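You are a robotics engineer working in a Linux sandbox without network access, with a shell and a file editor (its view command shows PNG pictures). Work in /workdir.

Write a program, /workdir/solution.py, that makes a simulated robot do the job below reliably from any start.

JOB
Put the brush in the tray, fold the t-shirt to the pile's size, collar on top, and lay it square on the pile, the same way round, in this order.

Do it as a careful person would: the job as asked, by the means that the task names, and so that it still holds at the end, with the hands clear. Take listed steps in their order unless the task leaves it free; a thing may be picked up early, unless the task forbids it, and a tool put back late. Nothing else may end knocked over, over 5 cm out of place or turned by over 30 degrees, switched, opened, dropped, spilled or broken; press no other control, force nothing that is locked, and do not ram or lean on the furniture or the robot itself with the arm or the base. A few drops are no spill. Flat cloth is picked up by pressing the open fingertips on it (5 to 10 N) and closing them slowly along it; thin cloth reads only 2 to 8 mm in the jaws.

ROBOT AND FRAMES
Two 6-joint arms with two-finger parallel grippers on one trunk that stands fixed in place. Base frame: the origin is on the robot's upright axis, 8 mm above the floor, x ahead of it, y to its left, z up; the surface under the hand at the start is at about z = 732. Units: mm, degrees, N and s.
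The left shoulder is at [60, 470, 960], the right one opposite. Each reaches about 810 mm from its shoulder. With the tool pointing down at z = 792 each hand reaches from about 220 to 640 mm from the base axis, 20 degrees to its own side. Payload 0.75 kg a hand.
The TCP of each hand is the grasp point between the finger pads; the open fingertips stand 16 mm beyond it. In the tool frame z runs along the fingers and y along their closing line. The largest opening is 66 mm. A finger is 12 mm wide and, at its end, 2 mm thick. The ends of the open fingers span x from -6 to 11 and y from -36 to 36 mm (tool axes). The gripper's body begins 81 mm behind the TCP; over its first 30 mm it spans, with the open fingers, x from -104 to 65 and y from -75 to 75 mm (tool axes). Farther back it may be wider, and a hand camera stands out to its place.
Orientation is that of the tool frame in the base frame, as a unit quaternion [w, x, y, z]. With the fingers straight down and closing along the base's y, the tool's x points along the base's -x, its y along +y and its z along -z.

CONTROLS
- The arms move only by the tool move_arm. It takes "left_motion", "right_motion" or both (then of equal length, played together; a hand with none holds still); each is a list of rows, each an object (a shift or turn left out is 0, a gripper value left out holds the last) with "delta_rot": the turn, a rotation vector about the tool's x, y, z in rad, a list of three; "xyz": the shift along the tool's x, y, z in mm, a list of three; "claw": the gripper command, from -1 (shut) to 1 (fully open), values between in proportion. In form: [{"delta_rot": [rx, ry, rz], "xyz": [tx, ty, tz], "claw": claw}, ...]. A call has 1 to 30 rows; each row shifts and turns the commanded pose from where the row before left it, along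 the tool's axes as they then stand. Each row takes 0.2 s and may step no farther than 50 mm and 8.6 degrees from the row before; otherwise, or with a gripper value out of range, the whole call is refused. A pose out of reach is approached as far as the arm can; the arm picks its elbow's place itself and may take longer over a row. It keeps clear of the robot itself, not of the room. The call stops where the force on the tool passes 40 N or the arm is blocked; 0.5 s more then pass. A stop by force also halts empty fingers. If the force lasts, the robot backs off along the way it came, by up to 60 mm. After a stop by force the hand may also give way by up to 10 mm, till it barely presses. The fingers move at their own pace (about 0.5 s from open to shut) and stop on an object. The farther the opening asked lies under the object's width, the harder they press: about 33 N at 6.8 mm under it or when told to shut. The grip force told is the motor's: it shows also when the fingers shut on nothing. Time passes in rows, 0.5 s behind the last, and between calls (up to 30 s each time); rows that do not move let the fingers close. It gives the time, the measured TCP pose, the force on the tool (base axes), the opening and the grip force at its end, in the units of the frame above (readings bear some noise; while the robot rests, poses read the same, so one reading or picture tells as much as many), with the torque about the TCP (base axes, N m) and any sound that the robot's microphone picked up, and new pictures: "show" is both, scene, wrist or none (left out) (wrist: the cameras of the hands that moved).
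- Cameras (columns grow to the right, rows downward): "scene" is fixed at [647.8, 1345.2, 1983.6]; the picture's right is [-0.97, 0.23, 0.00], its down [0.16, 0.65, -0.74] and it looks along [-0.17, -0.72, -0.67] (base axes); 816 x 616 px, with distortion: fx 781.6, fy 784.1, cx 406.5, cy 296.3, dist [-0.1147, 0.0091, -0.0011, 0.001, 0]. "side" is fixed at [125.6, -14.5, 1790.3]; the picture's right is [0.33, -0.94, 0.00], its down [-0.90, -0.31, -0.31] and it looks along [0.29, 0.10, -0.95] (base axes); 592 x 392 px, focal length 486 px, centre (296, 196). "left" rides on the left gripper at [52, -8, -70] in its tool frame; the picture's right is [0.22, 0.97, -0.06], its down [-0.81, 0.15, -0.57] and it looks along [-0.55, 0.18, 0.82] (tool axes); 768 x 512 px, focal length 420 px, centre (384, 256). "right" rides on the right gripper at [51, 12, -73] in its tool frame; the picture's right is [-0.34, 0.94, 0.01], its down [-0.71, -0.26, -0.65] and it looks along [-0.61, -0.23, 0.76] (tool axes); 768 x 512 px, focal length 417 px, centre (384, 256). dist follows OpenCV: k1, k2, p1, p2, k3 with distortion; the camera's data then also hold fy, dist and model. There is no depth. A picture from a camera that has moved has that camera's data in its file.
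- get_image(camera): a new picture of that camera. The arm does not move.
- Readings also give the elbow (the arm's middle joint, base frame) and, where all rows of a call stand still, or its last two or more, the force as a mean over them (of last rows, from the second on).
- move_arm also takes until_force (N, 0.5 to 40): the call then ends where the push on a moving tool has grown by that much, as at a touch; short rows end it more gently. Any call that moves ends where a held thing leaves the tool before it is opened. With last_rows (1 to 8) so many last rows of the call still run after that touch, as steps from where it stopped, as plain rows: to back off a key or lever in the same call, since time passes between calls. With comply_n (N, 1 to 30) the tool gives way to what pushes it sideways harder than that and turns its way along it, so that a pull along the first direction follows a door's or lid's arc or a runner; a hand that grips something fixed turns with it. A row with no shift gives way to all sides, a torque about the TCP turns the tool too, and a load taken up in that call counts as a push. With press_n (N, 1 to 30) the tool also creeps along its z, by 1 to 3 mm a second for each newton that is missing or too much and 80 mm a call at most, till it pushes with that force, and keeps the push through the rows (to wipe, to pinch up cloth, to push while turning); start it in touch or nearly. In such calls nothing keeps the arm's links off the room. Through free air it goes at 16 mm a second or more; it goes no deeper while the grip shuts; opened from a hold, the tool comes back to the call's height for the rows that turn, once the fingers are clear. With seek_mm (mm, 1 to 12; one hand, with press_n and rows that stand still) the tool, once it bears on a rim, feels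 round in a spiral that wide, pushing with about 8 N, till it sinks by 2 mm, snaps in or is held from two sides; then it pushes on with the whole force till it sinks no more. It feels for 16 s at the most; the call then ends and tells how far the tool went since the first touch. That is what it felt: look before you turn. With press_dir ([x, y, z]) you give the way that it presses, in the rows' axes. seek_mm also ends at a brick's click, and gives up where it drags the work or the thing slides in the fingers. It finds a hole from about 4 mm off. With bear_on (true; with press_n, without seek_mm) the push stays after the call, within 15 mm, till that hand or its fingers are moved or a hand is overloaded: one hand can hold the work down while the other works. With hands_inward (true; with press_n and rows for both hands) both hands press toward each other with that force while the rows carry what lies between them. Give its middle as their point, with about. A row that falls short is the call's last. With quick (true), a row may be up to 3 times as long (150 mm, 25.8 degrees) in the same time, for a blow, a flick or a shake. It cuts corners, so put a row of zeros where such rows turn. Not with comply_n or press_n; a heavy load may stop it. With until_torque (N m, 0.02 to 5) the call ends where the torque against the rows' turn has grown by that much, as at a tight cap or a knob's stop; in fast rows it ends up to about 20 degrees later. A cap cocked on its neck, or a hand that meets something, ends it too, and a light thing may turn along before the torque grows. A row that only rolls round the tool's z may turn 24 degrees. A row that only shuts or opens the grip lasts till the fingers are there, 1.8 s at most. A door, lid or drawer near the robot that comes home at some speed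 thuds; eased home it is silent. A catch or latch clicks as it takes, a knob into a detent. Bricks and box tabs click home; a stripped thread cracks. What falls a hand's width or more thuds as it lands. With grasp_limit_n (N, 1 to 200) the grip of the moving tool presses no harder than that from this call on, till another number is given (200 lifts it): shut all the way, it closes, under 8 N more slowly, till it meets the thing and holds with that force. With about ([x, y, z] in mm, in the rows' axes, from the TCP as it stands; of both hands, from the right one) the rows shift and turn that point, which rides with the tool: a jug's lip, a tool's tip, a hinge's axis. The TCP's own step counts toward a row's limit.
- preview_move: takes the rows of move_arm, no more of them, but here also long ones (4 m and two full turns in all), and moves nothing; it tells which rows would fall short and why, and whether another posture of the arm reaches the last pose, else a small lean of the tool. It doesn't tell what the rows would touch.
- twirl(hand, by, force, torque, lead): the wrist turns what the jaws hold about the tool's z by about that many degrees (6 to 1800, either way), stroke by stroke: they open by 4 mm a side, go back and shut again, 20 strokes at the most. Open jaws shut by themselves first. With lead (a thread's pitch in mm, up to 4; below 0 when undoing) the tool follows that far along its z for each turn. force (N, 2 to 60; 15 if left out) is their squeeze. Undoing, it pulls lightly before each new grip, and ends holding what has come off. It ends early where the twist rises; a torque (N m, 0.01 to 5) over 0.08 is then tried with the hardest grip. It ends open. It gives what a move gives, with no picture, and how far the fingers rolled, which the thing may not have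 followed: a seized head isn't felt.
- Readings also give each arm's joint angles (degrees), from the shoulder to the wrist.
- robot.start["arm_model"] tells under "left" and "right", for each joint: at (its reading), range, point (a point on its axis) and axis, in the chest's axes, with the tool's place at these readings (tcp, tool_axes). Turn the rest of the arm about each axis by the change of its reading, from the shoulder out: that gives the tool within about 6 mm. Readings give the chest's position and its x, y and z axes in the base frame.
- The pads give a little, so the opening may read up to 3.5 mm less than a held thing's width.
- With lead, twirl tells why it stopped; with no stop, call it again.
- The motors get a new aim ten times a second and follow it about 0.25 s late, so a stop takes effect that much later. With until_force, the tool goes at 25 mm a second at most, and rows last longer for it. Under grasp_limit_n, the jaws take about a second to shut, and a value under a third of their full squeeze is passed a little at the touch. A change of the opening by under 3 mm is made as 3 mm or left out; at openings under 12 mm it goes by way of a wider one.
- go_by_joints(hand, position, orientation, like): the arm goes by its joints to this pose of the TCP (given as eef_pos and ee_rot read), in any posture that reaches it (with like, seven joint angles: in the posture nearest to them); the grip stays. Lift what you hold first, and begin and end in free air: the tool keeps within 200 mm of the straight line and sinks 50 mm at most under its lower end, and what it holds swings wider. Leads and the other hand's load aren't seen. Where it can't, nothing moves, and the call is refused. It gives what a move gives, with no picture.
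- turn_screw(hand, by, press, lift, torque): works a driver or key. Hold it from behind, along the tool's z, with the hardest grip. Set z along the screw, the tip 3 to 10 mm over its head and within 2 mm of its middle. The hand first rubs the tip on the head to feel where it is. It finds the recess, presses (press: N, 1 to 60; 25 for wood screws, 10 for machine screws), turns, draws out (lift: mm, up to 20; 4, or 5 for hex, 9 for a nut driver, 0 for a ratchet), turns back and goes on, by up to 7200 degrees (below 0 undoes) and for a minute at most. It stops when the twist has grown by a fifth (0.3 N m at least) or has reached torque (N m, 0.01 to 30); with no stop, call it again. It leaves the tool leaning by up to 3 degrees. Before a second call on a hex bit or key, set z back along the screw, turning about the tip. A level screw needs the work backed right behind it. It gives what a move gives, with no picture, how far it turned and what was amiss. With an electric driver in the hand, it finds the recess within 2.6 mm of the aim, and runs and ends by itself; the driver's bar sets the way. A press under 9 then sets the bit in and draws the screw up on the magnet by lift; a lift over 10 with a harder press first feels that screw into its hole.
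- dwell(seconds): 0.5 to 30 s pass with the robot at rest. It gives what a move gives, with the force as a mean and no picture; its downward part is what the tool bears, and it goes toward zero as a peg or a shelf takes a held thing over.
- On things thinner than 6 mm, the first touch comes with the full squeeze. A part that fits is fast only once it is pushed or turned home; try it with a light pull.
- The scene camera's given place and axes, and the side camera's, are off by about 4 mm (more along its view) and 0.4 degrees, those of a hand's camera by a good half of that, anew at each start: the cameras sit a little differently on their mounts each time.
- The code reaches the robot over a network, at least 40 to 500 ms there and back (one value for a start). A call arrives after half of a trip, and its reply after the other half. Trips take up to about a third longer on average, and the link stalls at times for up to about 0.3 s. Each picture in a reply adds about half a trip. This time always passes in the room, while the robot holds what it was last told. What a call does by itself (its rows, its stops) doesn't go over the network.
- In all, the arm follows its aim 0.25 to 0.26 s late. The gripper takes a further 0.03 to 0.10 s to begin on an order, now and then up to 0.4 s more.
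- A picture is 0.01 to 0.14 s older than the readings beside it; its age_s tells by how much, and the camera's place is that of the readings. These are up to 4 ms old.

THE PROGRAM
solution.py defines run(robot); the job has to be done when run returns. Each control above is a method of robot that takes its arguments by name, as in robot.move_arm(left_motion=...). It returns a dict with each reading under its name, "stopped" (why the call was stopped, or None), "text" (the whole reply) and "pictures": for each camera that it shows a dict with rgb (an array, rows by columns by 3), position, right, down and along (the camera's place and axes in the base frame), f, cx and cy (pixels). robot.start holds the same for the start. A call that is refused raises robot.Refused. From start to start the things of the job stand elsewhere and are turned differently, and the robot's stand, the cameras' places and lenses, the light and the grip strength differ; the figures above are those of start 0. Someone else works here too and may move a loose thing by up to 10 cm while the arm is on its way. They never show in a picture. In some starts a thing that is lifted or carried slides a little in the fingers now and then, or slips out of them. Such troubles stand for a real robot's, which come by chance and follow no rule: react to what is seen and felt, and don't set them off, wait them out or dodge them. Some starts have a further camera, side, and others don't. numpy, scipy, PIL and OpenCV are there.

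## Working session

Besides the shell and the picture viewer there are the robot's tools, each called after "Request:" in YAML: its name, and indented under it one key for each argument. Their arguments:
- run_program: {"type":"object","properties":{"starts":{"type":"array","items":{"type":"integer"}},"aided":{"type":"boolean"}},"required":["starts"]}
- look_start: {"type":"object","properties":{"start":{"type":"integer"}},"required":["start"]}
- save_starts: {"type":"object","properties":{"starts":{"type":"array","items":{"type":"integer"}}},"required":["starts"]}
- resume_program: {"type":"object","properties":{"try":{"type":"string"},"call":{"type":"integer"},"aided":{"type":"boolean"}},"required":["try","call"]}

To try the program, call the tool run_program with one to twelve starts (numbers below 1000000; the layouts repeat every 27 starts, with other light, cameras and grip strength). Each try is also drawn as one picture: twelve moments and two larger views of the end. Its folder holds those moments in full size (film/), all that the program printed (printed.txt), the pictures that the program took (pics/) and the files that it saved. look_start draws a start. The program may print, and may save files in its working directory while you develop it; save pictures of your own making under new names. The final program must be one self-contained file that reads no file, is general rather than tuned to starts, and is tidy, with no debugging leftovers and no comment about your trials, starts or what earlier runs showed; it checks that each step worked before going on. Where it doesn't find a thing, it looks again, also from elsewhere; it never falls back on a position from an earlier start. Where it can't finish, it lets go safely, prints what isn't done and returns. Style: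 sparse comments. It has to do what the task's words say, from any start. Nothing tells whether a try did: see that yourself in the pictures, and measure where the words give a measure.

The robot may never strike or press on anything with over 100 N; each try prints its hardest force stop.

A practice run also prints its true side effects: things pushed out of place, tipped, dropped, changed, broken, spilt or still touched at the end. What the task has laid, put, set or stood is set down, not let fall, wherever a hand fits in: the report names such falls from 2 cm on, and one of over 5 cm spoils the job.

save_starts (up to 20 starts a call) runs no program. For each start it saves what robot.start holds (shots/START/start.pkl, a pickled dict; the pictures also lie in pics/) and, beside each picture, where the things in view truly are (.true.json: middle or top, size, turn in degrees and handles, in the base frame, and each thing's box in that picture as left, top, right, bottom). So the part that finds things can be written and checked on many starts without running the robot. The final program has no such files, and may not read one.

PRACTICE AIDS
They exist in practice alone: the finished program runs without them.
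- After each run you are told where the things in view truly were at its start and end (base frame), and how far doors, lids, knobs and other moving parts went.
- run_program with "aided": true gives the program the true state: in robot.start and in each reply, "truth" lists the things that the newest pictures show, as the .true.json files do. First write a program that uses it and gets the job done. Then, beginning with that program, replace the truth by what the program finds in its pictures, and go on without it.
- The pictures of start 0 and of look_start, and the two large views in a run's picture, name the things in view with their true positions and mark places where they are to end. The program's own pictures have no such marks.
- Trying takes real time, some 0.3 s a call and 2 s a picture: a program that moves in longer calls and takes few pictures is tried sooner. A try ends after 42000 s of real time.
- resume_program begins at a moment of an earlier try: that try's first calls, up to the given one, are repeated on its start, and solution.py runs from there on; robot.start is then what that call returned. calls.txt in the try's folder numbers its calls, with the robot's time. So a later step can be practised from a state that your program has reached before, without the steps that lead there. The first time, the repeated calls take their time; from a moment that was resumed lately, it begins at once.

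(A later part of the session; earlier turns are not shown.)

```bash
cd /workdir && ls && cat build.sh && wc -l src/*.py dev/*.py && cat dev/exp.py
```

```text
build.sh
dev
old
pics
runs
shots
solution.py
src
start0
#!/bin/sh
cd /workdir; S="src/a_geom.py src/b_plan.py src/c_arms.py src/d_eyes.py src/e_job.py"
if [ "$1" = final ]; then cat $S | grep -v 'NOTE(\|self\.score = \|self\.fits = ' > solution.py
else echo "$1" > dev/cfg.py; cat $S dev/spy.py dev/main.py > solution.py; fi
python3 -c "exec(open('solution.py').read())"
   179 src/a_geom.py
   189 src/b_plan.py
   200 src/c_arms.py
   344 src/d_eyes.py
   599 src/e_job.py
    13 dev/body.py
    11 dev/brushes.py
    22 dev/cal.py
    21 dev/camerr.py
     1 dev/cfg.py
    14 dev/chart.py
    22 dev/col.py
     8 dev/crop.py
     8 dev/cropp.py
    21 dev/e1.py
    18 dev/e10.py
    18 dev/e2.py
    22 dev/e3.py
    19 dev/e4.py
    20 dev/e5.py
    20 dev/e6.py
    20 dev/e7.py
    21 dev/e8.py
    31 dev/e9.py
     8 dev/ed.py
    10 dev/ends.py
    17 dev/exp.py
    25 dev/exp0.py
     6 dev/exp1.py
    11 dev/exp2.py
    12 dev/exp_draw.py
    33 dev/exp_lay.py
    11 dev/grasp2.py
     8 dev/hang.py
    13 dev/hangs.py
    26 dev/judge.py
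    14 dev/judge2.py
    11 dev/jumps.py
    47 dev/kin.py
    17 dev/laypath.py
    12 dev/lays.py
     8 dev/lays1.py
    77 dev/lib.py
    21 dev/loop.py
    59 dev/main.py
    24 dev/mock.py
    14 dev/mont.py
    33 dev/offline.py
     8 dev/pitch.py
    14 dev/plans.py
    14 dev/presses.py
    15 dev/pushes.py
    19 dev/pushes2.py
    12 dev/rect.py
    12 dev/replay.py
    19 dev/ret.py
    30 dev/seg.py
    12 dev/showlog.py
    52 dev/spy.py
    21 dev/strokes.py
    34 dev/study.py
    11 dev/study2.py
    13 dev/study3.py
    21 dev/tmpl.py
    17 dev/tools.py
    11 dev/trk.py
    19 dev/truth.py
    19 dev/view.py
    48 dev/vis0.py
  2779 total
def EXP(job):
    orig=job.check_stack
    def state(tag,g=None):
        job.look('right','scene'); T=SPY.T; s=T['shirt']; p=SPY.place('pile'); zt=T['pile']['foot_top_z'][1]
        f=lambda q:[*to_local(p,q[:2]).round().astype(int).tolist(),int(q[2]-zt)]
        print('PAT',tag,str(sorted(map(f,s['corners']),key=lambda q:(q[1]>0,q[0]>0))).replace(' ',''),'top',s['top_z']-zt,'mid',f(s['centre']),'open',round(100*s['lies_open']),'pile',p.round())
    def check():
        try: orig()
        finally:
            A=job.arms; W=job.scene; state('before'); place=W.place(STACK)
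            for x,y in ((-115,70),(-115,0),(-60,75),(-115,-65),(20,70),(90,70)):
                tip=point(to_world(place,(x,y)),W.top(PILE)+14); axes=np.array([down(place[2]+yaw) for yaw in (0,180)])
                g=Pose(tip,axes[job.easiest('right',tip,axes)[1]])
                job.fly({'right':raised(g,55)},110,44); A.settle({'right':raised(g,55)},4)
                A.move({'right':g},step=10); NOTE(job,'pat',{'right':g}); A.move({'right':raised(g,60)},step=15)
                state((x,y))
    job.check_stack=check
```

```bash
cd /workdir && cat src/e_job.py
```

```text
# ---------------------------------------------------------------- the job

FIXED = ("scene", "side")
VIEWING = np.array([down(*angles)
                    for angles in itertools.product(range(0, 360, 15), range(-30, 31, 10), range(-30, 31, 15))])
GRASPING = np.array(list(itertools.product((0, 180), range(-30, 56, 5), range(-35, 36, 5), (0, 20, 40))))
GRASP_AXES = np.array([down(*angles) for angles in GRASPING[:, :3]])


class Job:
    def __init__(self, robot):
        self.robot, self.scene = robot, Scene()
        self.arms = Arms(robot, self.scene.belief)
        self.lenses, self.obstacles = {}, {}
        self.right_limit, self.pile = -600.0, PILE
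        self.clutter = np.zeros(FLOOR_PLAN.shape[:2], bool)
        self.clear = self.home = self.spot = self.dock = None
        self.under_stack = (0, 0, 0)

    # ---- looking and getting about

    def view(self, name, picture):
        on_hand = (self.arms.reading(name), self.arms.width(name)) if name in HANDS else ()
        view = View(self.scene.belief, name, picture, *on_hand)
        if name in self.scene.palettes:
            view.classify(*self.scene.palettes[name])
        if on_hand:
            tip, axes = on_hand[0]
            self.lenses[name] = (view.position - tip) @ axes, view.axes @ (0, -0.17, 0.985) @ axes
        return view

    def look(self, *cameras):
        cameras = [c for c in cameras if c != "side" or c in self.robot.start["pictures"]]
        return [self.view(c, self.robot.get_image(camera=c)["pictures"][c]) for c in cameras]

    def hazards(self):
        """The table, the unknown room beyond its right end, and the things found on it."""
        table, off_clutter = self.scene.table, room_map(self.clutter)

        def surroundings(points):
            height = points[..., 2] - table
            return (cramp(2 * np.minimum(height, points[..., 1] - self.right_limit))
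                    + 4 * cramp(np.maximum(off_clutter(points[..., :2]) - 15, height - 220), 0))
        return [surroundings, *(box(*o) for o in self.obstacles.values())]

    def fly(self, goals, height=130, width=None):
        if not self.arms.fly(goals, self.scene.table + height, self.hazards(), width):
            raise Trouble("an arm is held up on its way")

    def vantage(self, hand, target, distance):
        """A pose from which the hand's camera looks down on target."""
        lens, sight = self.lenses[hand]
        tips = point(target, self.scene.table) - VIEWING @ (lens + distance * sight)
        slant = np.degrees(np.arccos(np.clip(-(VIEWING @ sight)[:, 2], -1, 1)))
        change = np.degrees(Rotation.from_matrix(self.arms.aim(hand).axes.T @ VIEWING).magnitude())
        costs = strain(hand, tips, VIEWING, self.hazards()) + (slant / 18) ** 2 + (change / 90) ** 2
        if costs.min() > UNFIT:
            easy = SHOULDER[hand][:2] + (380, -100 * SIDE[hand])
            return self.vantage(hand, easy + 0.8 * (target[:2] - easy), 0.95 * distance + 15)
        return Pose(tips[costs.argmin()], VIEWING[costs.argmin()])

    def look_down(self, targets, distance, *cameras):
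        self.fly({h: self.vantage(h, target, distance) for h, target in targets.items()}, width=OPEN)
        return self.look(*targets, *cameras)

    def park(self, *hands):
        z = self.scene.table + 300
        self.fly({h: Pose(np.array([370, 400 * SIDE[h], z]), down(-65 * SIDE[h])) for h in hands}, width=OPEN)

    def stand_aside(self):
        """Takes the left arm out of the fixed cameras' sight of the pile."""
        self.fly({"left": Pose(np.array([340, 480, self.scene.table + 170]), down(-30))})

    def easiest(self, hand, tips, axes, extra=0):
        costs = strain(hand, np.broadcast_to(tips, axes.shape[:-1]), axes, self.hazards()) + extra
        return costs.min(), costs.argmin()

    def approach(self, goals):
        """Brings both hands to neighbouring poses, each from its own side."""
        self.fly({h: Pose(goal.tip + (0, 130 * SIDE[h], 70), goal.axes) for h, goal in goals.items()}, width=OPEN)
        if not self.arms.follow({h: [raised(goal, 40), goal] for h, goal in goals.items()}):
            self.arms.move(goals, step=20)

    def hunt(self, shape, views, hand, targets, **how):
        """Finds a shape in the views, adding views of the targets for as long as it does not show."""
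        for target in targets:
            if self.scene.find(shape, views, **how):
                return
            views += self.look_down({hand: target}, 400, *FIXED)
        if not self.scene.find(shape, views, **how):
            raise Trouble(f"the {shape.name} is not to be seen")

    def has_moved(self, shape, views, besides=()):
        """Judged coarsely, since the hands hide much of the thing; if so, it is found anew."""
        scene, before = self.scene, self.scene.place(shape)
        where = dict(near=before, besides=besides, angles=before[2] + np.arange(-48, 49, 8))
        (score, now), (old_score, _) = (scene.search(shape, views, within=r, **where) for r in (150, 8))
        elsewhere = score > max(0.7, old_score + 0.15) and norm((now - before)[:2]) > 18
        return elsewhere and scene.find(shape, views, **where)

    @staticmethod
    def sweep(hand):
        return [SHOULDER[hand][:2] + r * heading(-SIDE[hand] * a)
                for r, a in ((330, 30), (400, -5), (580, 10), (600, 35))]

    def survey(self):
        scene = self.scene
        views = [self.view(*item) for item in self.robot.start["pictures"].items()]
        self.park(*HANDS)
        views += self.look(*HANDS, *FIXED)
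        scene.learn_colours(views)
        wide = (50, 35, 25, 16, 10, 6, 4, 4)
        score, shirt = scene.search(SHIRT, views, angles=range(0, 360, 10))
        if score < 0.4:
            shirt = np.array([420, 0, 180])
        views += self.look_down({h: shirt[:2] + (0, 240 * SIDE[h]) for h in HANDS}, 400, *FIXED)
        self.fly({h: Pose(point(shirt[:2] + (-70, 230 * SIDE[h]), scene.table + 170),
                          turn("y", -35) @ down(-90 * SIDE[h], -5)) for h in HANDS})
        views += self.look(*HANDS)
        scene.learn_colours(views)
        self.hunt(SHIRT, views, "right", self.sweep("right"), gates=wide, angles=range(0, 360, 6))
        self.hunt(PILE, views, "right", self.sweep("right"), besides=[SHIRT], turns=(0, 180))
        self.hunt(TRAY, views, "left", self.sweep("left"), near=SHOULDER["left"], within=560)
        self.right_limit = scene.outline(PILE)[:, 1].min() - 75
        views += self.look_down({"left": scene.place(TRAY), "right": scene.place(PILE)}, 380, *FIXED)
        self.hunt(PILE, views, "right", [], besides=[SHIRT], turns=(0, 180))
        scene.refine(TRAY, views[-4:])
        self.hunt(BRUSH, views, "right", self.sweep("right")[::-1])
        self.clear, self.clutter = scene.chart(views)

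    # ---- the brush

    def brush_grasp(self, hand, floor):
        """Only the right hand may take the brush off its middle; the left has to fit it into the tray."""
        place, (yaw, pitch, roll, nearer) = self.scene.place(BRUSH), GRASPING.T
        axes = turn("z", place[2]) @ GRASP_AXES
        tips = np.insert(place[:2] - nearer[:, None] * heading(place[2] + yaw), 2, floor + 26, -1) + 8 * axes[..., 2]
        # A hand that leans sideways aims farther, for its upper finger to get over the brush.
        across = point(heading(place[2] + 90), 0)
        tips += 14 * np.outer(axes[..., 2] @ across, across)
        dislike = (pitch / 22) ** 2 + (roll / 12) ** 2 + nearer * (0.4 if hand == "right" else UNFIT)
        cost, i = self.easiest(hand, tips, axes, dislike)
        return cost, Pose(tips[i], axes[i]), pitch[i]

    def draw_brush_in(self):
        """Slides the brush toward the right shoulder, the fingertips on the far side of its back lest it tip over."""
        place = self.scene.place(BRUSH)
        away = place[:2] - SHOULDER["right"][:2]
        tip = point(to_world(place, (-35, 18) * heading(bearing(away) - place[2])), self.scene.table + 38)
        pose = Pose(tip, down(bearing(away), 35))
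        stroke = -np.clip(norm(away) - 660, 40, 80) * away / norm(away)
        self.drag([pose, moved(pose, point(stroke, 0))], BRUSH, PILE, 4, 14)

    def holds_brush(self, hand):
        return 25 < self.arms.width(hand) < 56

    def floor_under(self, place):
        return self.scene.table + 7 * (nearest_on(self.scene.outline(SHIRT), place[None, :2])[0][0] > 0)

    def pick_brush(self, hand):
        """Gives the pitch at which the hand holds the brush, or None if it was not where it was expected."""
        arms, scene = self.arms, self.scene
        expected = scene.place(BRUSH)
        _, grasp, pitch = self.brush_grasp(hand, self.floor_under(expected))
        self.fly({hand: withdrawn(grasp, 85)}, 110, OPEN)
        scene.find(BRUSH, self.look(hand), near=expected)
        off = scene.place(BRUSH) - expected
        if norm(off[:2]) > 20 or abs(wrap(off[2], 180)) > 12:
            return None
        grasp = Pose(grasp.tip + point(off, 0), turn("z", wrap(off[2], 180)) @ grasp.axes)
        for distance, step, within in ((30, 20, 3), (0, 12, 5)):
            if not arms.move({hand: withdrawn(grasp, distance)}, step=step):
                return None
            arms.settle({hand: withdrawn(grasp, distance)}, within)
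        arms.grip(hand, 0)
        NOTE(self, "grasp", {hand: grasp})
        if self.holds_brush(hand):
            arms.move({hand: raised(grasp, 40)}, step=20)
        return pitch if self.holds_brush(hand) else None

    def tray_pose(self, hand, pitch):
        place = self.scene.place(TRAY)
        axes = np.array([down(place[2] + yaw, pitch) for yaw in (0, 180)])
        tips = point(place, self.scene.table + 30) + 8 * axes[..., 2]
        _, i = self.easiest(hand, tips, axes)
        return Pose(tips[i], axes[i])

    def relay_pose(self, pitch):
        """Where to set the brush down for the left hand to take it upright."""
        options, hazards, shirt = [], self.hazards(), self.scene.place(SHIRT)
        for x, y, yaw in itertools.product(range(340, 481, 20), range(-40, 121, 20), range(0, 91, 15)):
            spot, axes = np.array([x, y]), down(yaw, pitch)
            tip = point(spot, self.floor_under(spot) + 26) + 8 * axes[:, 2]
            cost = strain("right", tip, axes, hazards)
            cost += self.easiest("left", tip, np.array([down(yaw), down(yaw + 180)]))[0]
            cost += (norm(spot - shirt[:2]) / 150) ** 2 + (max(0, shirt[0] - 70 - x) / 25) ** 2
            options.append((cost + abs(abs(yaw) - 70) / 100, Pose(tip, axes)))
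        return min(options, key=lambda o: o[0])[1]

    def carry_brush(self, hand, goal, height):
        self.arms.fly({hand: raised(goal, height)}, goal.tip[2] + height, self.hazards())
        return self.holds_brush(hand)

    def set_brush_down(self, hand, goal):
        arms = self.arms
        arms.settle({hand: raised(goal, 42)}, along=(1, 1, 0))
        arms.move({hand: raised(goal, 12)}, step=14)
        arms.touch_down({hand: goal}, 6, most=16)
        arms.grip(hand, arms.width(hand) + 14)
        arms.move({hand: withdrawn(goal, 70)}, step=25)

    def deliver_brush(self, hand, pitch):
        """The left hand takes the brush to the tray, the right hand to where the left can reach it."""
        for _ in range(3):
            goal = self.tray_pose(hand, pitch) if hand == "left" else self.relay_pose(pitch)
            if not self.carry_brush(hand, goal, 42):
                return
            if hand == "right" or not self.has_moved(TRAY, self.look(hand, *FIXED)):
                break
        self.set_brush_down(hand, goal)

    def stow_brush(self):
        arms, scene = self.arms, self.scene
        for _ in range(10):
            costs = {h: self.brush_grasp(h, scene.table)[0] for h in HANDS}
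            hand, other = HANDS if costs["left"] < max(4, costs["right"]) else HANDS[::-1]
            if SIDE[other] * arms.pose(other).tip[1] < 330:
                self.park(other)
            pitch = None
            if hand == "right" and costs[hand] > 9 and norm(scene.place(BRUSH)[:2] - SHOULDER[hand][:2]) > 670:
                self.draw_brush_in()
            elif (pitch := self.pick_brush(hand)) is not None:
                self.deliver_brush(hand, pitch)
            views = self.look_down({hand: scene.place(BRUSH) if pitch is None else arms.pose(hand).tip}, 300, *FIXED)
            self.hunt(BRUSH, views, hand, self.sweep(hand))
            NOTE(self, "brush", None, (), hand, pitch, round(costs[hand], 1), errs(self))
            if hand == "left":
                scene.find(TRAY, views, near=scene.place(TRAY), holding=[BRUSH])
            if nearest_on(scene.outline(TRAY), scene.outline(BRUSH))[0].min() > 0:
                self.obstacles["tray"] = scene.place(TRAY), scene.size(TRAY) / 2, scene.table + 45
                return
        raise Trouble("the brush does not end up in the tray")

    # ---- the t-shirt

    def room(self, *shapes):
        """Distances from the clutter and these things, and from the table's edges."""
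        blocked = np.any([self.clutter] + [covered(self.scene.outline(shape)) for shape in (TRAY, *shapes)], 0)
        return room_map(blocked), room_map(~self.clear)

    def fold_line(self):
        return shifted(crosswise(self.scene.place(SHIRT)), -PINCH_LINE)

    def draw_shirt_over(self):
        """Finds the flat shirt, and slides it to the right until the right hand reaches its left fold line."""
        scene = self.scene
        for _ in range(4):
            self.park(*HANDS)
            self.hunt(SHIRT, self.look(*HANDS, *FIXED), "right", [scene.place(SHIRT)], near=scene.place(SHIRT),
                      besides=[PILE], angles=scene.place(SHIRT)[2] + np.arange(-24, 25, 6))
            lacking = norm(to_world(self.fold_line(), (0, -112)) - SHOULDER["right"][:2]) - 615
            if lacking < 20:
                return
            spots = to_world(scene.place(SHIRT), [(0, 160), (0, 160 + 1.1 * lacking)])
            self.drag([Pose(point(spot, scene.table + 4), down(90)) for spot in spots], SHIRT, PILE, 6)
        raise Trouble("the t-shirt does not slide within reach")

    def choose_pinch(self):
        def cost(grips):
            narrowness = sum((112 - abs(g)) ** 2 for g in grips.values()) / 25 ** 2
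            return route(stations, grips, self.hazards())[0] + narrowness

        stations = first_fold(self.fold_line(), np.zeros(3), self.scene.table)[:3]
        options = [{"left": left, "right": right} for left in (112, 95, 80, 62) for right in (-112, -98, -85, -72)]
        return min(options, key=cost)

    def first_route(self, spot, grips, facing_as=()):
        return route(first_fold(self.fold_line(), spot, self.scene.table), grips, self.hazards(), facing_as)

    def choose_places(self, grips):
        """Where to fold the shirt, and where to bring the pile, so that both hands reach both."""
        z, (room, inset), hazards = self.scene.table, self.room(), self.hazards()
        footprint = rectangle(2 * HALF_WIDTH + 10, 310, 20)
< truncated lines 286-322 >
...ift[2] - table - thickness) / 1.5
            return (hand + " arm", "table"), misfit
        self.scene.belief.learn([[resting(h) for h in HANDS if self.arms.push(h) > 7]])

    def pinch(self, poses, force, least):
        """Presses both open hands on the shirt, shuts them slowly and lifts a little; tells whether both hold it."""
        arms, on_cloth = self.arms, {h: raised(p[1], 12) for h, p in poses.items()}
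        above = {h: raised(p, 22) for h, p in on_cloth.items()}
        arms.move(above, width=OPEN)
        arms.settle(above)
        arms.touch_down(on_cloth, force)
        self.learn_height(1)
        widths = [54, 42, 30, 18, 6, 0, 0]
        arms.play({h: [raised(arms.command[h], 0.7 * (-1) ** k) for k in range(len(widths))] for h in HANDS}, widths)
        NOTE(self, "pinch", on_cloth)
        if self.lifts_cloth({h: p[2] for h, p in poses.items()}, least):
            return True
        arms.move({h: raised(p, 10) for h, p in on_cloth.items()}, step=20)
        arms.play({h: [arms.command[h]] for h in HANDS}, [OPEN])
        return False

    def let_go(self, back):
        """Opens the upper fingers off the cloth and draws the lower ones out backward."""
        arms = self.arms
        arms.play({h: [gaping(arms.command[h], by) for by in (12, 24)] for h in HANDS}, [22, 34])
        arms.carry({h: [moved(arms.aim(h), point(out * back, up)) for out, up in ((20, 10), (40, 35), (45, 90))]
                    for h in HANDS}, 25)

    def lower(self, poses):
        """Lays the hanging shirt down along these poses, the hands' sag made up for."""
        arms = self.arms
        sag = {h: np.clip(p[0].tip[2] - arms.pose(h).tip[2] - 6, -10, 20) for h, p in poses.items()}
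        aims = {h: [raised(pose, sag[h] * np.clip((row[1] - 60) / 200, 0, 1)) for pose, row in zip(p, LAY)]
                for h, p in poses.items()}
        arms.move({h: p[0] for h, p in aims.items()})
        self.robot.dwell(seconds=0.5)
        NOTE(self, "lay", {h: p[0] for h, p in poses.items()}, FIXED[:1])
        arms.carry({h: p[1:] for h, p in aims.items()}, 21)
        arms.settle({h: p[-1] for h, p in poses.items()}, 4)
        NOTE(self, "laid", {h: p[-1] for h, p in poses.items()}, FIXED + HANDS)

    def lay(self, poses, place):
        """Carries the shirt through the rest of a route and leaves it at place."""
        arms, top = self.arms, -len(LAY)
        arms.carry({h: p[:top + 1] for h, p in poses.items()}, 35)
        self.lower({h: p[top:] for h, p in poses.items()})
        held = self.holds_cloth()
        self.let_go(-heading(place[2]))
        if not held:
            raise Trouble("the t-shirt slipped from the fingers")

    def fold_shirt(self):
        scene = self.scene
        for force, least in ((12, 5), (15, 5), (18, 5), (20, 2)):
            self.draw_shirt_over()
            grips = self.choose_pinch()
            cost = self.choose_places(grips)
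            NOTE(self, "plan", None, (), grips, self.spot, self.dock, round(cost, 1))
            if cost > 4 * UNFIT:
                raise Trouble("the t-shirt is out of reach")
            self.approach({h: p[0] for h, p in self.first_route(self.spot, grips)[1].items()})
            views = self.look(*HANDS, *FIXED)
            if self.has_moved(SHIRT, views, [PILE]):
                continue
            scene.refine(SHIRT, views[:2])
            if self.pinch(self.first_route(self.spot, grips, self.arms.command)[1], force, least):
                poses = self.first_route(self.spot, grips, self.arms.command)[1]
                self.lay({h: p[3:] for h, p in poses.items()}, self.spot)
                return
        raise Trouble("the fingers get no hold of the t-shirt")

    def find_folded(self, views):
        self.hunt(FOLDED, views, "left", [self.spot + (0, 150, 0)], near=self.spot, within=120, besides=[PILE],
                  angles=self.spot[2] - 90 + np.arange(-24, 25, 6), gates=(25, 16, 10, 7, 6))

    def measure_folded(self):
        views = self.look_down({"left": self.spot, "right": self.scene.place(PILE)}, 450, *FIXED)
        self.find_folded(views)
        self.track_pile(self.scene.place(PILE), views)
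        NOTE(self, "folded")

    # ---- the pile

    def pile_place(self):
        return shifted(self.scene.place(self.pile), *self.under_stack)

    def track_pile(self, expected, views=None, besides=(FOLDED,)):
        views = views or self.look_down({"right": expected}, 470, *FIXED)
        self.hunt(self.pile, views, "right", self.sweep("right")[:2], near=expected, within=200, besides=besides,
                  angles=expected[2] + np.arange(-42, 43, 7), least=0.45, gates=(20, 14, 8, 5, 4))

    def stroke_toll(self, way, z, besides):
        """Rates a millimetre of a stroke by the right hand's strain and the room left round the pile."""
        (room, inset), hazards = self.room(*besides), self.hazards()
        tips = np.insert(FLOOR_PLAN[:150:5, :230:5, None], 2, z, -1).repeat(len(way.axes), 2)
        strains = np.dstack([(strain("right", tips, turn("z", angle) @ way.axes, hazards) + way.dislike).min(-1)
                             for angle in range(0, 361, 20)]).clip(0, 70)

        def toll(places, contacts):
            rim = to_world(places[..., None, :], RIM)
            x, y = np.moveaxis(to_world(places, contacts[..., :2]) - FLOOR_PLAN[0, 0], -1, 0) / (5 * CELL)
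            lacks = [map_coordinates(strains, (x, y, (places[..., 2] + contacts[..., 2]) % 360 / 20), order=1, cval=70),
                     1.5 * (25 - room(rim).min(-1)), 80 - inset(places[..., :2]), DECK_FRONT + 6 - rim[..., 0].min(-1)]
            return (20 + (np.maximum(lacks, 0) ** 2).sum(0)) / 5000
        return toll

    def stroke_path(self, way, z, contact, places):
        """The cost and poses of the right hand on the moving pile, with room to come at it and to back off."""
        back = -way.run_up * heading(contact[2])
        places = np.vstack([shifted(places[0], *back), places, shifted(places[-1], *(0.8 * back))])
        tips = np.insert(to_world(places, contact[:2]), 2, z, -1)
        axes = turn("z", places[:, 2:] + contact[2]) @ way.axes[:, None]
        costs = strain("right", np.broadcast_to(tips, axes.shape[:-1]), axes, self.hazards()).max(1) + way.dislike
        change = Rotation.from_matrix(self.arms.aim("right").axes.T @ axes[:, 0]).magnitude()
        best = np.argmin(costs + change ** 2 / 4)
        return costs[best], [Pose(*p) for p in zip(tips, axes[best])]

    def drag(self, path, shape=PILE, other=FOLDED, force=14, width=OPEN):
        arms = self.arms
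        self.fly({"right": raised(path[0], 22)}, 110, width)
        arms.settle({"right": raised(path[0], 22)}, 5)
        if self.has_moved(shape, self.look("right", *FIXED), [other]):
            return False
        if arms.move({"right": raised(path[0], 3)}, step=10):
            arms.rub("right", [raised(p, 3) for p in path], force)
        return True

    def nudge(self, path):
        arms, start = self.arms, path[0].tip
        # On its way out from the shoulder, a fingertip that grazed the table would jam on it.
        if abs(wrap(bearing(path[1].tip - start) - bearing(start - SHOULDER["right"]))) < 75:
            path = [raised(p, 5) for p in path]
        self.fly({"right": raised(path[0], 30)}, 140, 8)
        arms.move({"right": raised(path[0], 3)}, step=10)
        arms.settle({"right": path[0]})
        if arms.pose("right").tip[2] < path[0].tip[2] + 10:
            cuts = np.linspace(1, len(path) - 1, 3 + int(norm(path[-2].tip - path[1].tip) / 100)).astype(int)
            arms.trace("right", [[glide(*path[:2], 0.6)]] + [path[a:b] for a, b in zip(cuts, cuts[1:])], 12)
        end = moved(arms.pose("right"), path[-1].tip - path[-2].tip + 10 * UP)
        arms.carry({"right": [end, raised(end, 50), raised(end, 100)]}, 25)
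        return True

    def next_stroke(self, course, way, z, failed):
        """The contact, the hand's path and the pile's next place, or nothing if it is best left as it lies."""
        place, best, stroke = self.pile_place(), 0, None
        for gain, contact, length in course.strokes(place):
            if gain > best and tuple(contact) not in failed:
                places = slid(place, contact, np.linspace(0, length, 12))
                cost, path = self.stroke_path(way, z, contact, places)
                if gain - cost / 25 > best:
                    best, stroke = gain - cost / 25, (tuple(contact), path, places[-1])
        return stroke

    def slide_pile(self, goal):
        scene, failed = self.scene, set()
        act, way, z, besides = ((self.drag, DRAGGING, scene.top(PILE), [FOLDED]) if self.pile is PILE
                                else (self.nudge, PUSHING, scene.table + 6, []))
        course = Course(self.pile_place(), goal, way.contacts, self.stroke_toll(way, z, besides))
        for _ in range(14):
            place, stroke = self.pile_place(), self.next_stroke(course, way, z, failed)
            if not stroke or len(failed) > 3:
                return
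            contact, path, expected = stroke
            NOTE(self, "stroke", None, (), np.array(contact[:3]), round(norm((expected - place)[:2])), "to", expected.round(), "lean", round(np.degrees(np.arccos(-0.9999 * path[0].axes[2, 2]))))
            if act(path) and self.home is None:
                self.home = place
            self.track_pile(expected, besides=besides)
            budged = norm((self.pile_place() - place)[:2]) > norm((expected - place)[:2]) / 4
            failed = set() if budged else failed | {contact}
            NOTE(self, "tracked")

    def fetch_pile(self):
        """Only the right hand reaches the pile where it lies, and laying the shirt takes both."""
        self.stand_aside()
        self.slide_pile(self.dock - (0, 0, 90))
        self.park("right")
        self.scene.refine(PILE, self.look_down({"left": self.scene.place(PILE)}, 400, "right"))
        NOTE(self, "tracked")

    def second_route(self, facing_as=()):
        scene = self.scene
        half, taper = scene.size(FOLDED)[1] / 2, scene.belief[FOLDED.name][6]
        spot = shifted(shifted(crosswise(scene.place(FOLDED)), -half, 0, -np.degrees(half * taper / 140)), HALF_WIDTH)
        goal = crosswise(scene.place(PILE))
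        hazards = self.hazards() + [box(scene.place(PILE), scene.size(PILE) / 2, scene.top(PILE))]
        return route(second_fold(spot, goal, scene.table, scene.top(PILE)), EDGE_GRIPS, hazards, facing_as)

    def take_edge(self, poses, deeper, least):
        """Slides the lower fingers under the folded shirt's near edge and lifts it; tells whether both hold it."""
        arms, ahead = self.arms, heading(crosswise(self.scene.place(FOLDED))[2])
        inside = {h: gaping(moved(p[2], point(deeper * ahead, -deeper / 3)), 48) for h, p in poses.items()}
        outside = {h: moved(p, point(-(42 + deeper) * ahead, 0)) for h, p in inside.items()}
        arms.move({h: raised(p, 16) for h, p in outside.items()}, step=25, width=56)
        arms.move({h: raised(p, 2) for h, p in outside.items()}, step=7)
        arms.settle(outside, 2.5)
        arms.move(inside, step=9)
        NOTE(self, "in2", inside)
        widths = [44, 32, 20, 8, 0]
        arms.play({h: [raised(gaping(arms.command[h], max(w, 8) - 56), 1.5 * (w == 0)) for w in widths]
                   for h in HANDS}, widths)
        NOTE(self, "shut2", {h: p[2] for h, p in poses.items()})
        if self.lifts_cloth({h: p[3] for h, p in poses.items()}, least):
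            return True
        arms.move({h: raised(p[2], 8) for h, p in poses.items()}, step=15)
        self.let_go(-ahead)
        return False

    def stack_shirt(self):
        scene = self.scene
        for deeper, least in ((0, 4), (4, 4), (8, 4), (12, 2)):
            cost, poses = self.second_route()
            NOTE(self, "plan2", None, (), round(cost, 1))
            if cost > 4 * UNFIT:
                raise Trouble("the pile is out of the left hand's reach")
            self.approach({h: p[0] for h, p in poses.items()})
            scene.refine(FOLDED, self.look(*HANDS), (10, 6))
            poses = self.second_route(self.arms.command)[1]
            if self.take_edge(poses, deeper, least):
                self.lay({h: p[4:] for h, p in poses.items()}, crosswise(scene.place(PILE)))
                self.park(*HANDS)
                NOTE(self, "stacked", None, FIXED)
                return
            self.park(*HANDS)
            views = self.look_down({"left": self.spot}, 400, "right", *FIXED)
            self.find_folded(views)
            self.track_pile(scene.place(PILE), views)
        raise Trouble("the fingers get no hold of the folded t-shirt")

    def check_stack(self):
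        scene, self.pile = self.scene, STACK
        self.stand_aside()
        self.track_pile(scene.place(PILE), besides=())
        NOTE(self, "tracked")
        bare, covered_now = scene.place(PILE), scene.place(STACK)
        shift, turned = to_local(covered_now, bare[:2]), wrap(bare[2] - covered_now[2])
        self.under_stack = np.clip([*shift, turned], (-25, -25, -6), (25, 25, 6))
        if abs(shift).max() > 25 or abs(turned) > 12 or (scene.size(STACK) - scene.size(PILE)).max() > 40:
            raise Trouble("the t-shirt does not lie square on the pile")

    def return_pile(self):
        if self.home is not None:
            self.slide_pile(self.home)
            off = self.pile_place() - self.home
            if norm(off[:2]) > 45 or abs(wrap(off[2])) > 25:
                raise Trouble("the pile does not go back to its place")

    def leave_off(self):
        """Sets down whatever the hands hold, and takes them clear."""
        arms = self.arms
        holding = {h: arms.aim(h) for h in HANDS if 2 < arms.width(h) < 56 and arms.state[h + "_finger_force"] > 2}
        if holding:
            low = {h: raised(p, min(0, self.scene.table + 85 - p.tip[2])) for h, p in holding.items()}
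            arms.touch_down(low, 8, most=min(p.tip[2] for p in low.values()) - self.scene.table - 18)
            arms.play({h: [arms.command[h]] for h in holding}, [OPEN])
        self.park(*HANDS)


def run(robot):
    job = Job(robot)

    def done(aim, *steps):
        try:
            for step in steps:
                step()
        except (Trouble, robot.Refused, ValueError) as problem:
            print(f"Not done: {aim} ({problem}).")
            return False
        return True

    stages = [("putting the brush in the tray", job.survey, job.stow_brush),
              ("folding the t-shirt", job.fold_shirt, job.measure_folded),
              ("laying it on the pile", job.fetch_pile, job.stack_shirt, job.check_stack)]
    for i, (_, *steps) in enumerate(stages):
        if not done(", ".join(stage[0] for stage in stages[i:]), *steps):
            done("letting go", job.leave_off)
            break
    done("sliding the pile back", job.return_pile)
    done("taking the hands clear", job.leave_off)
```

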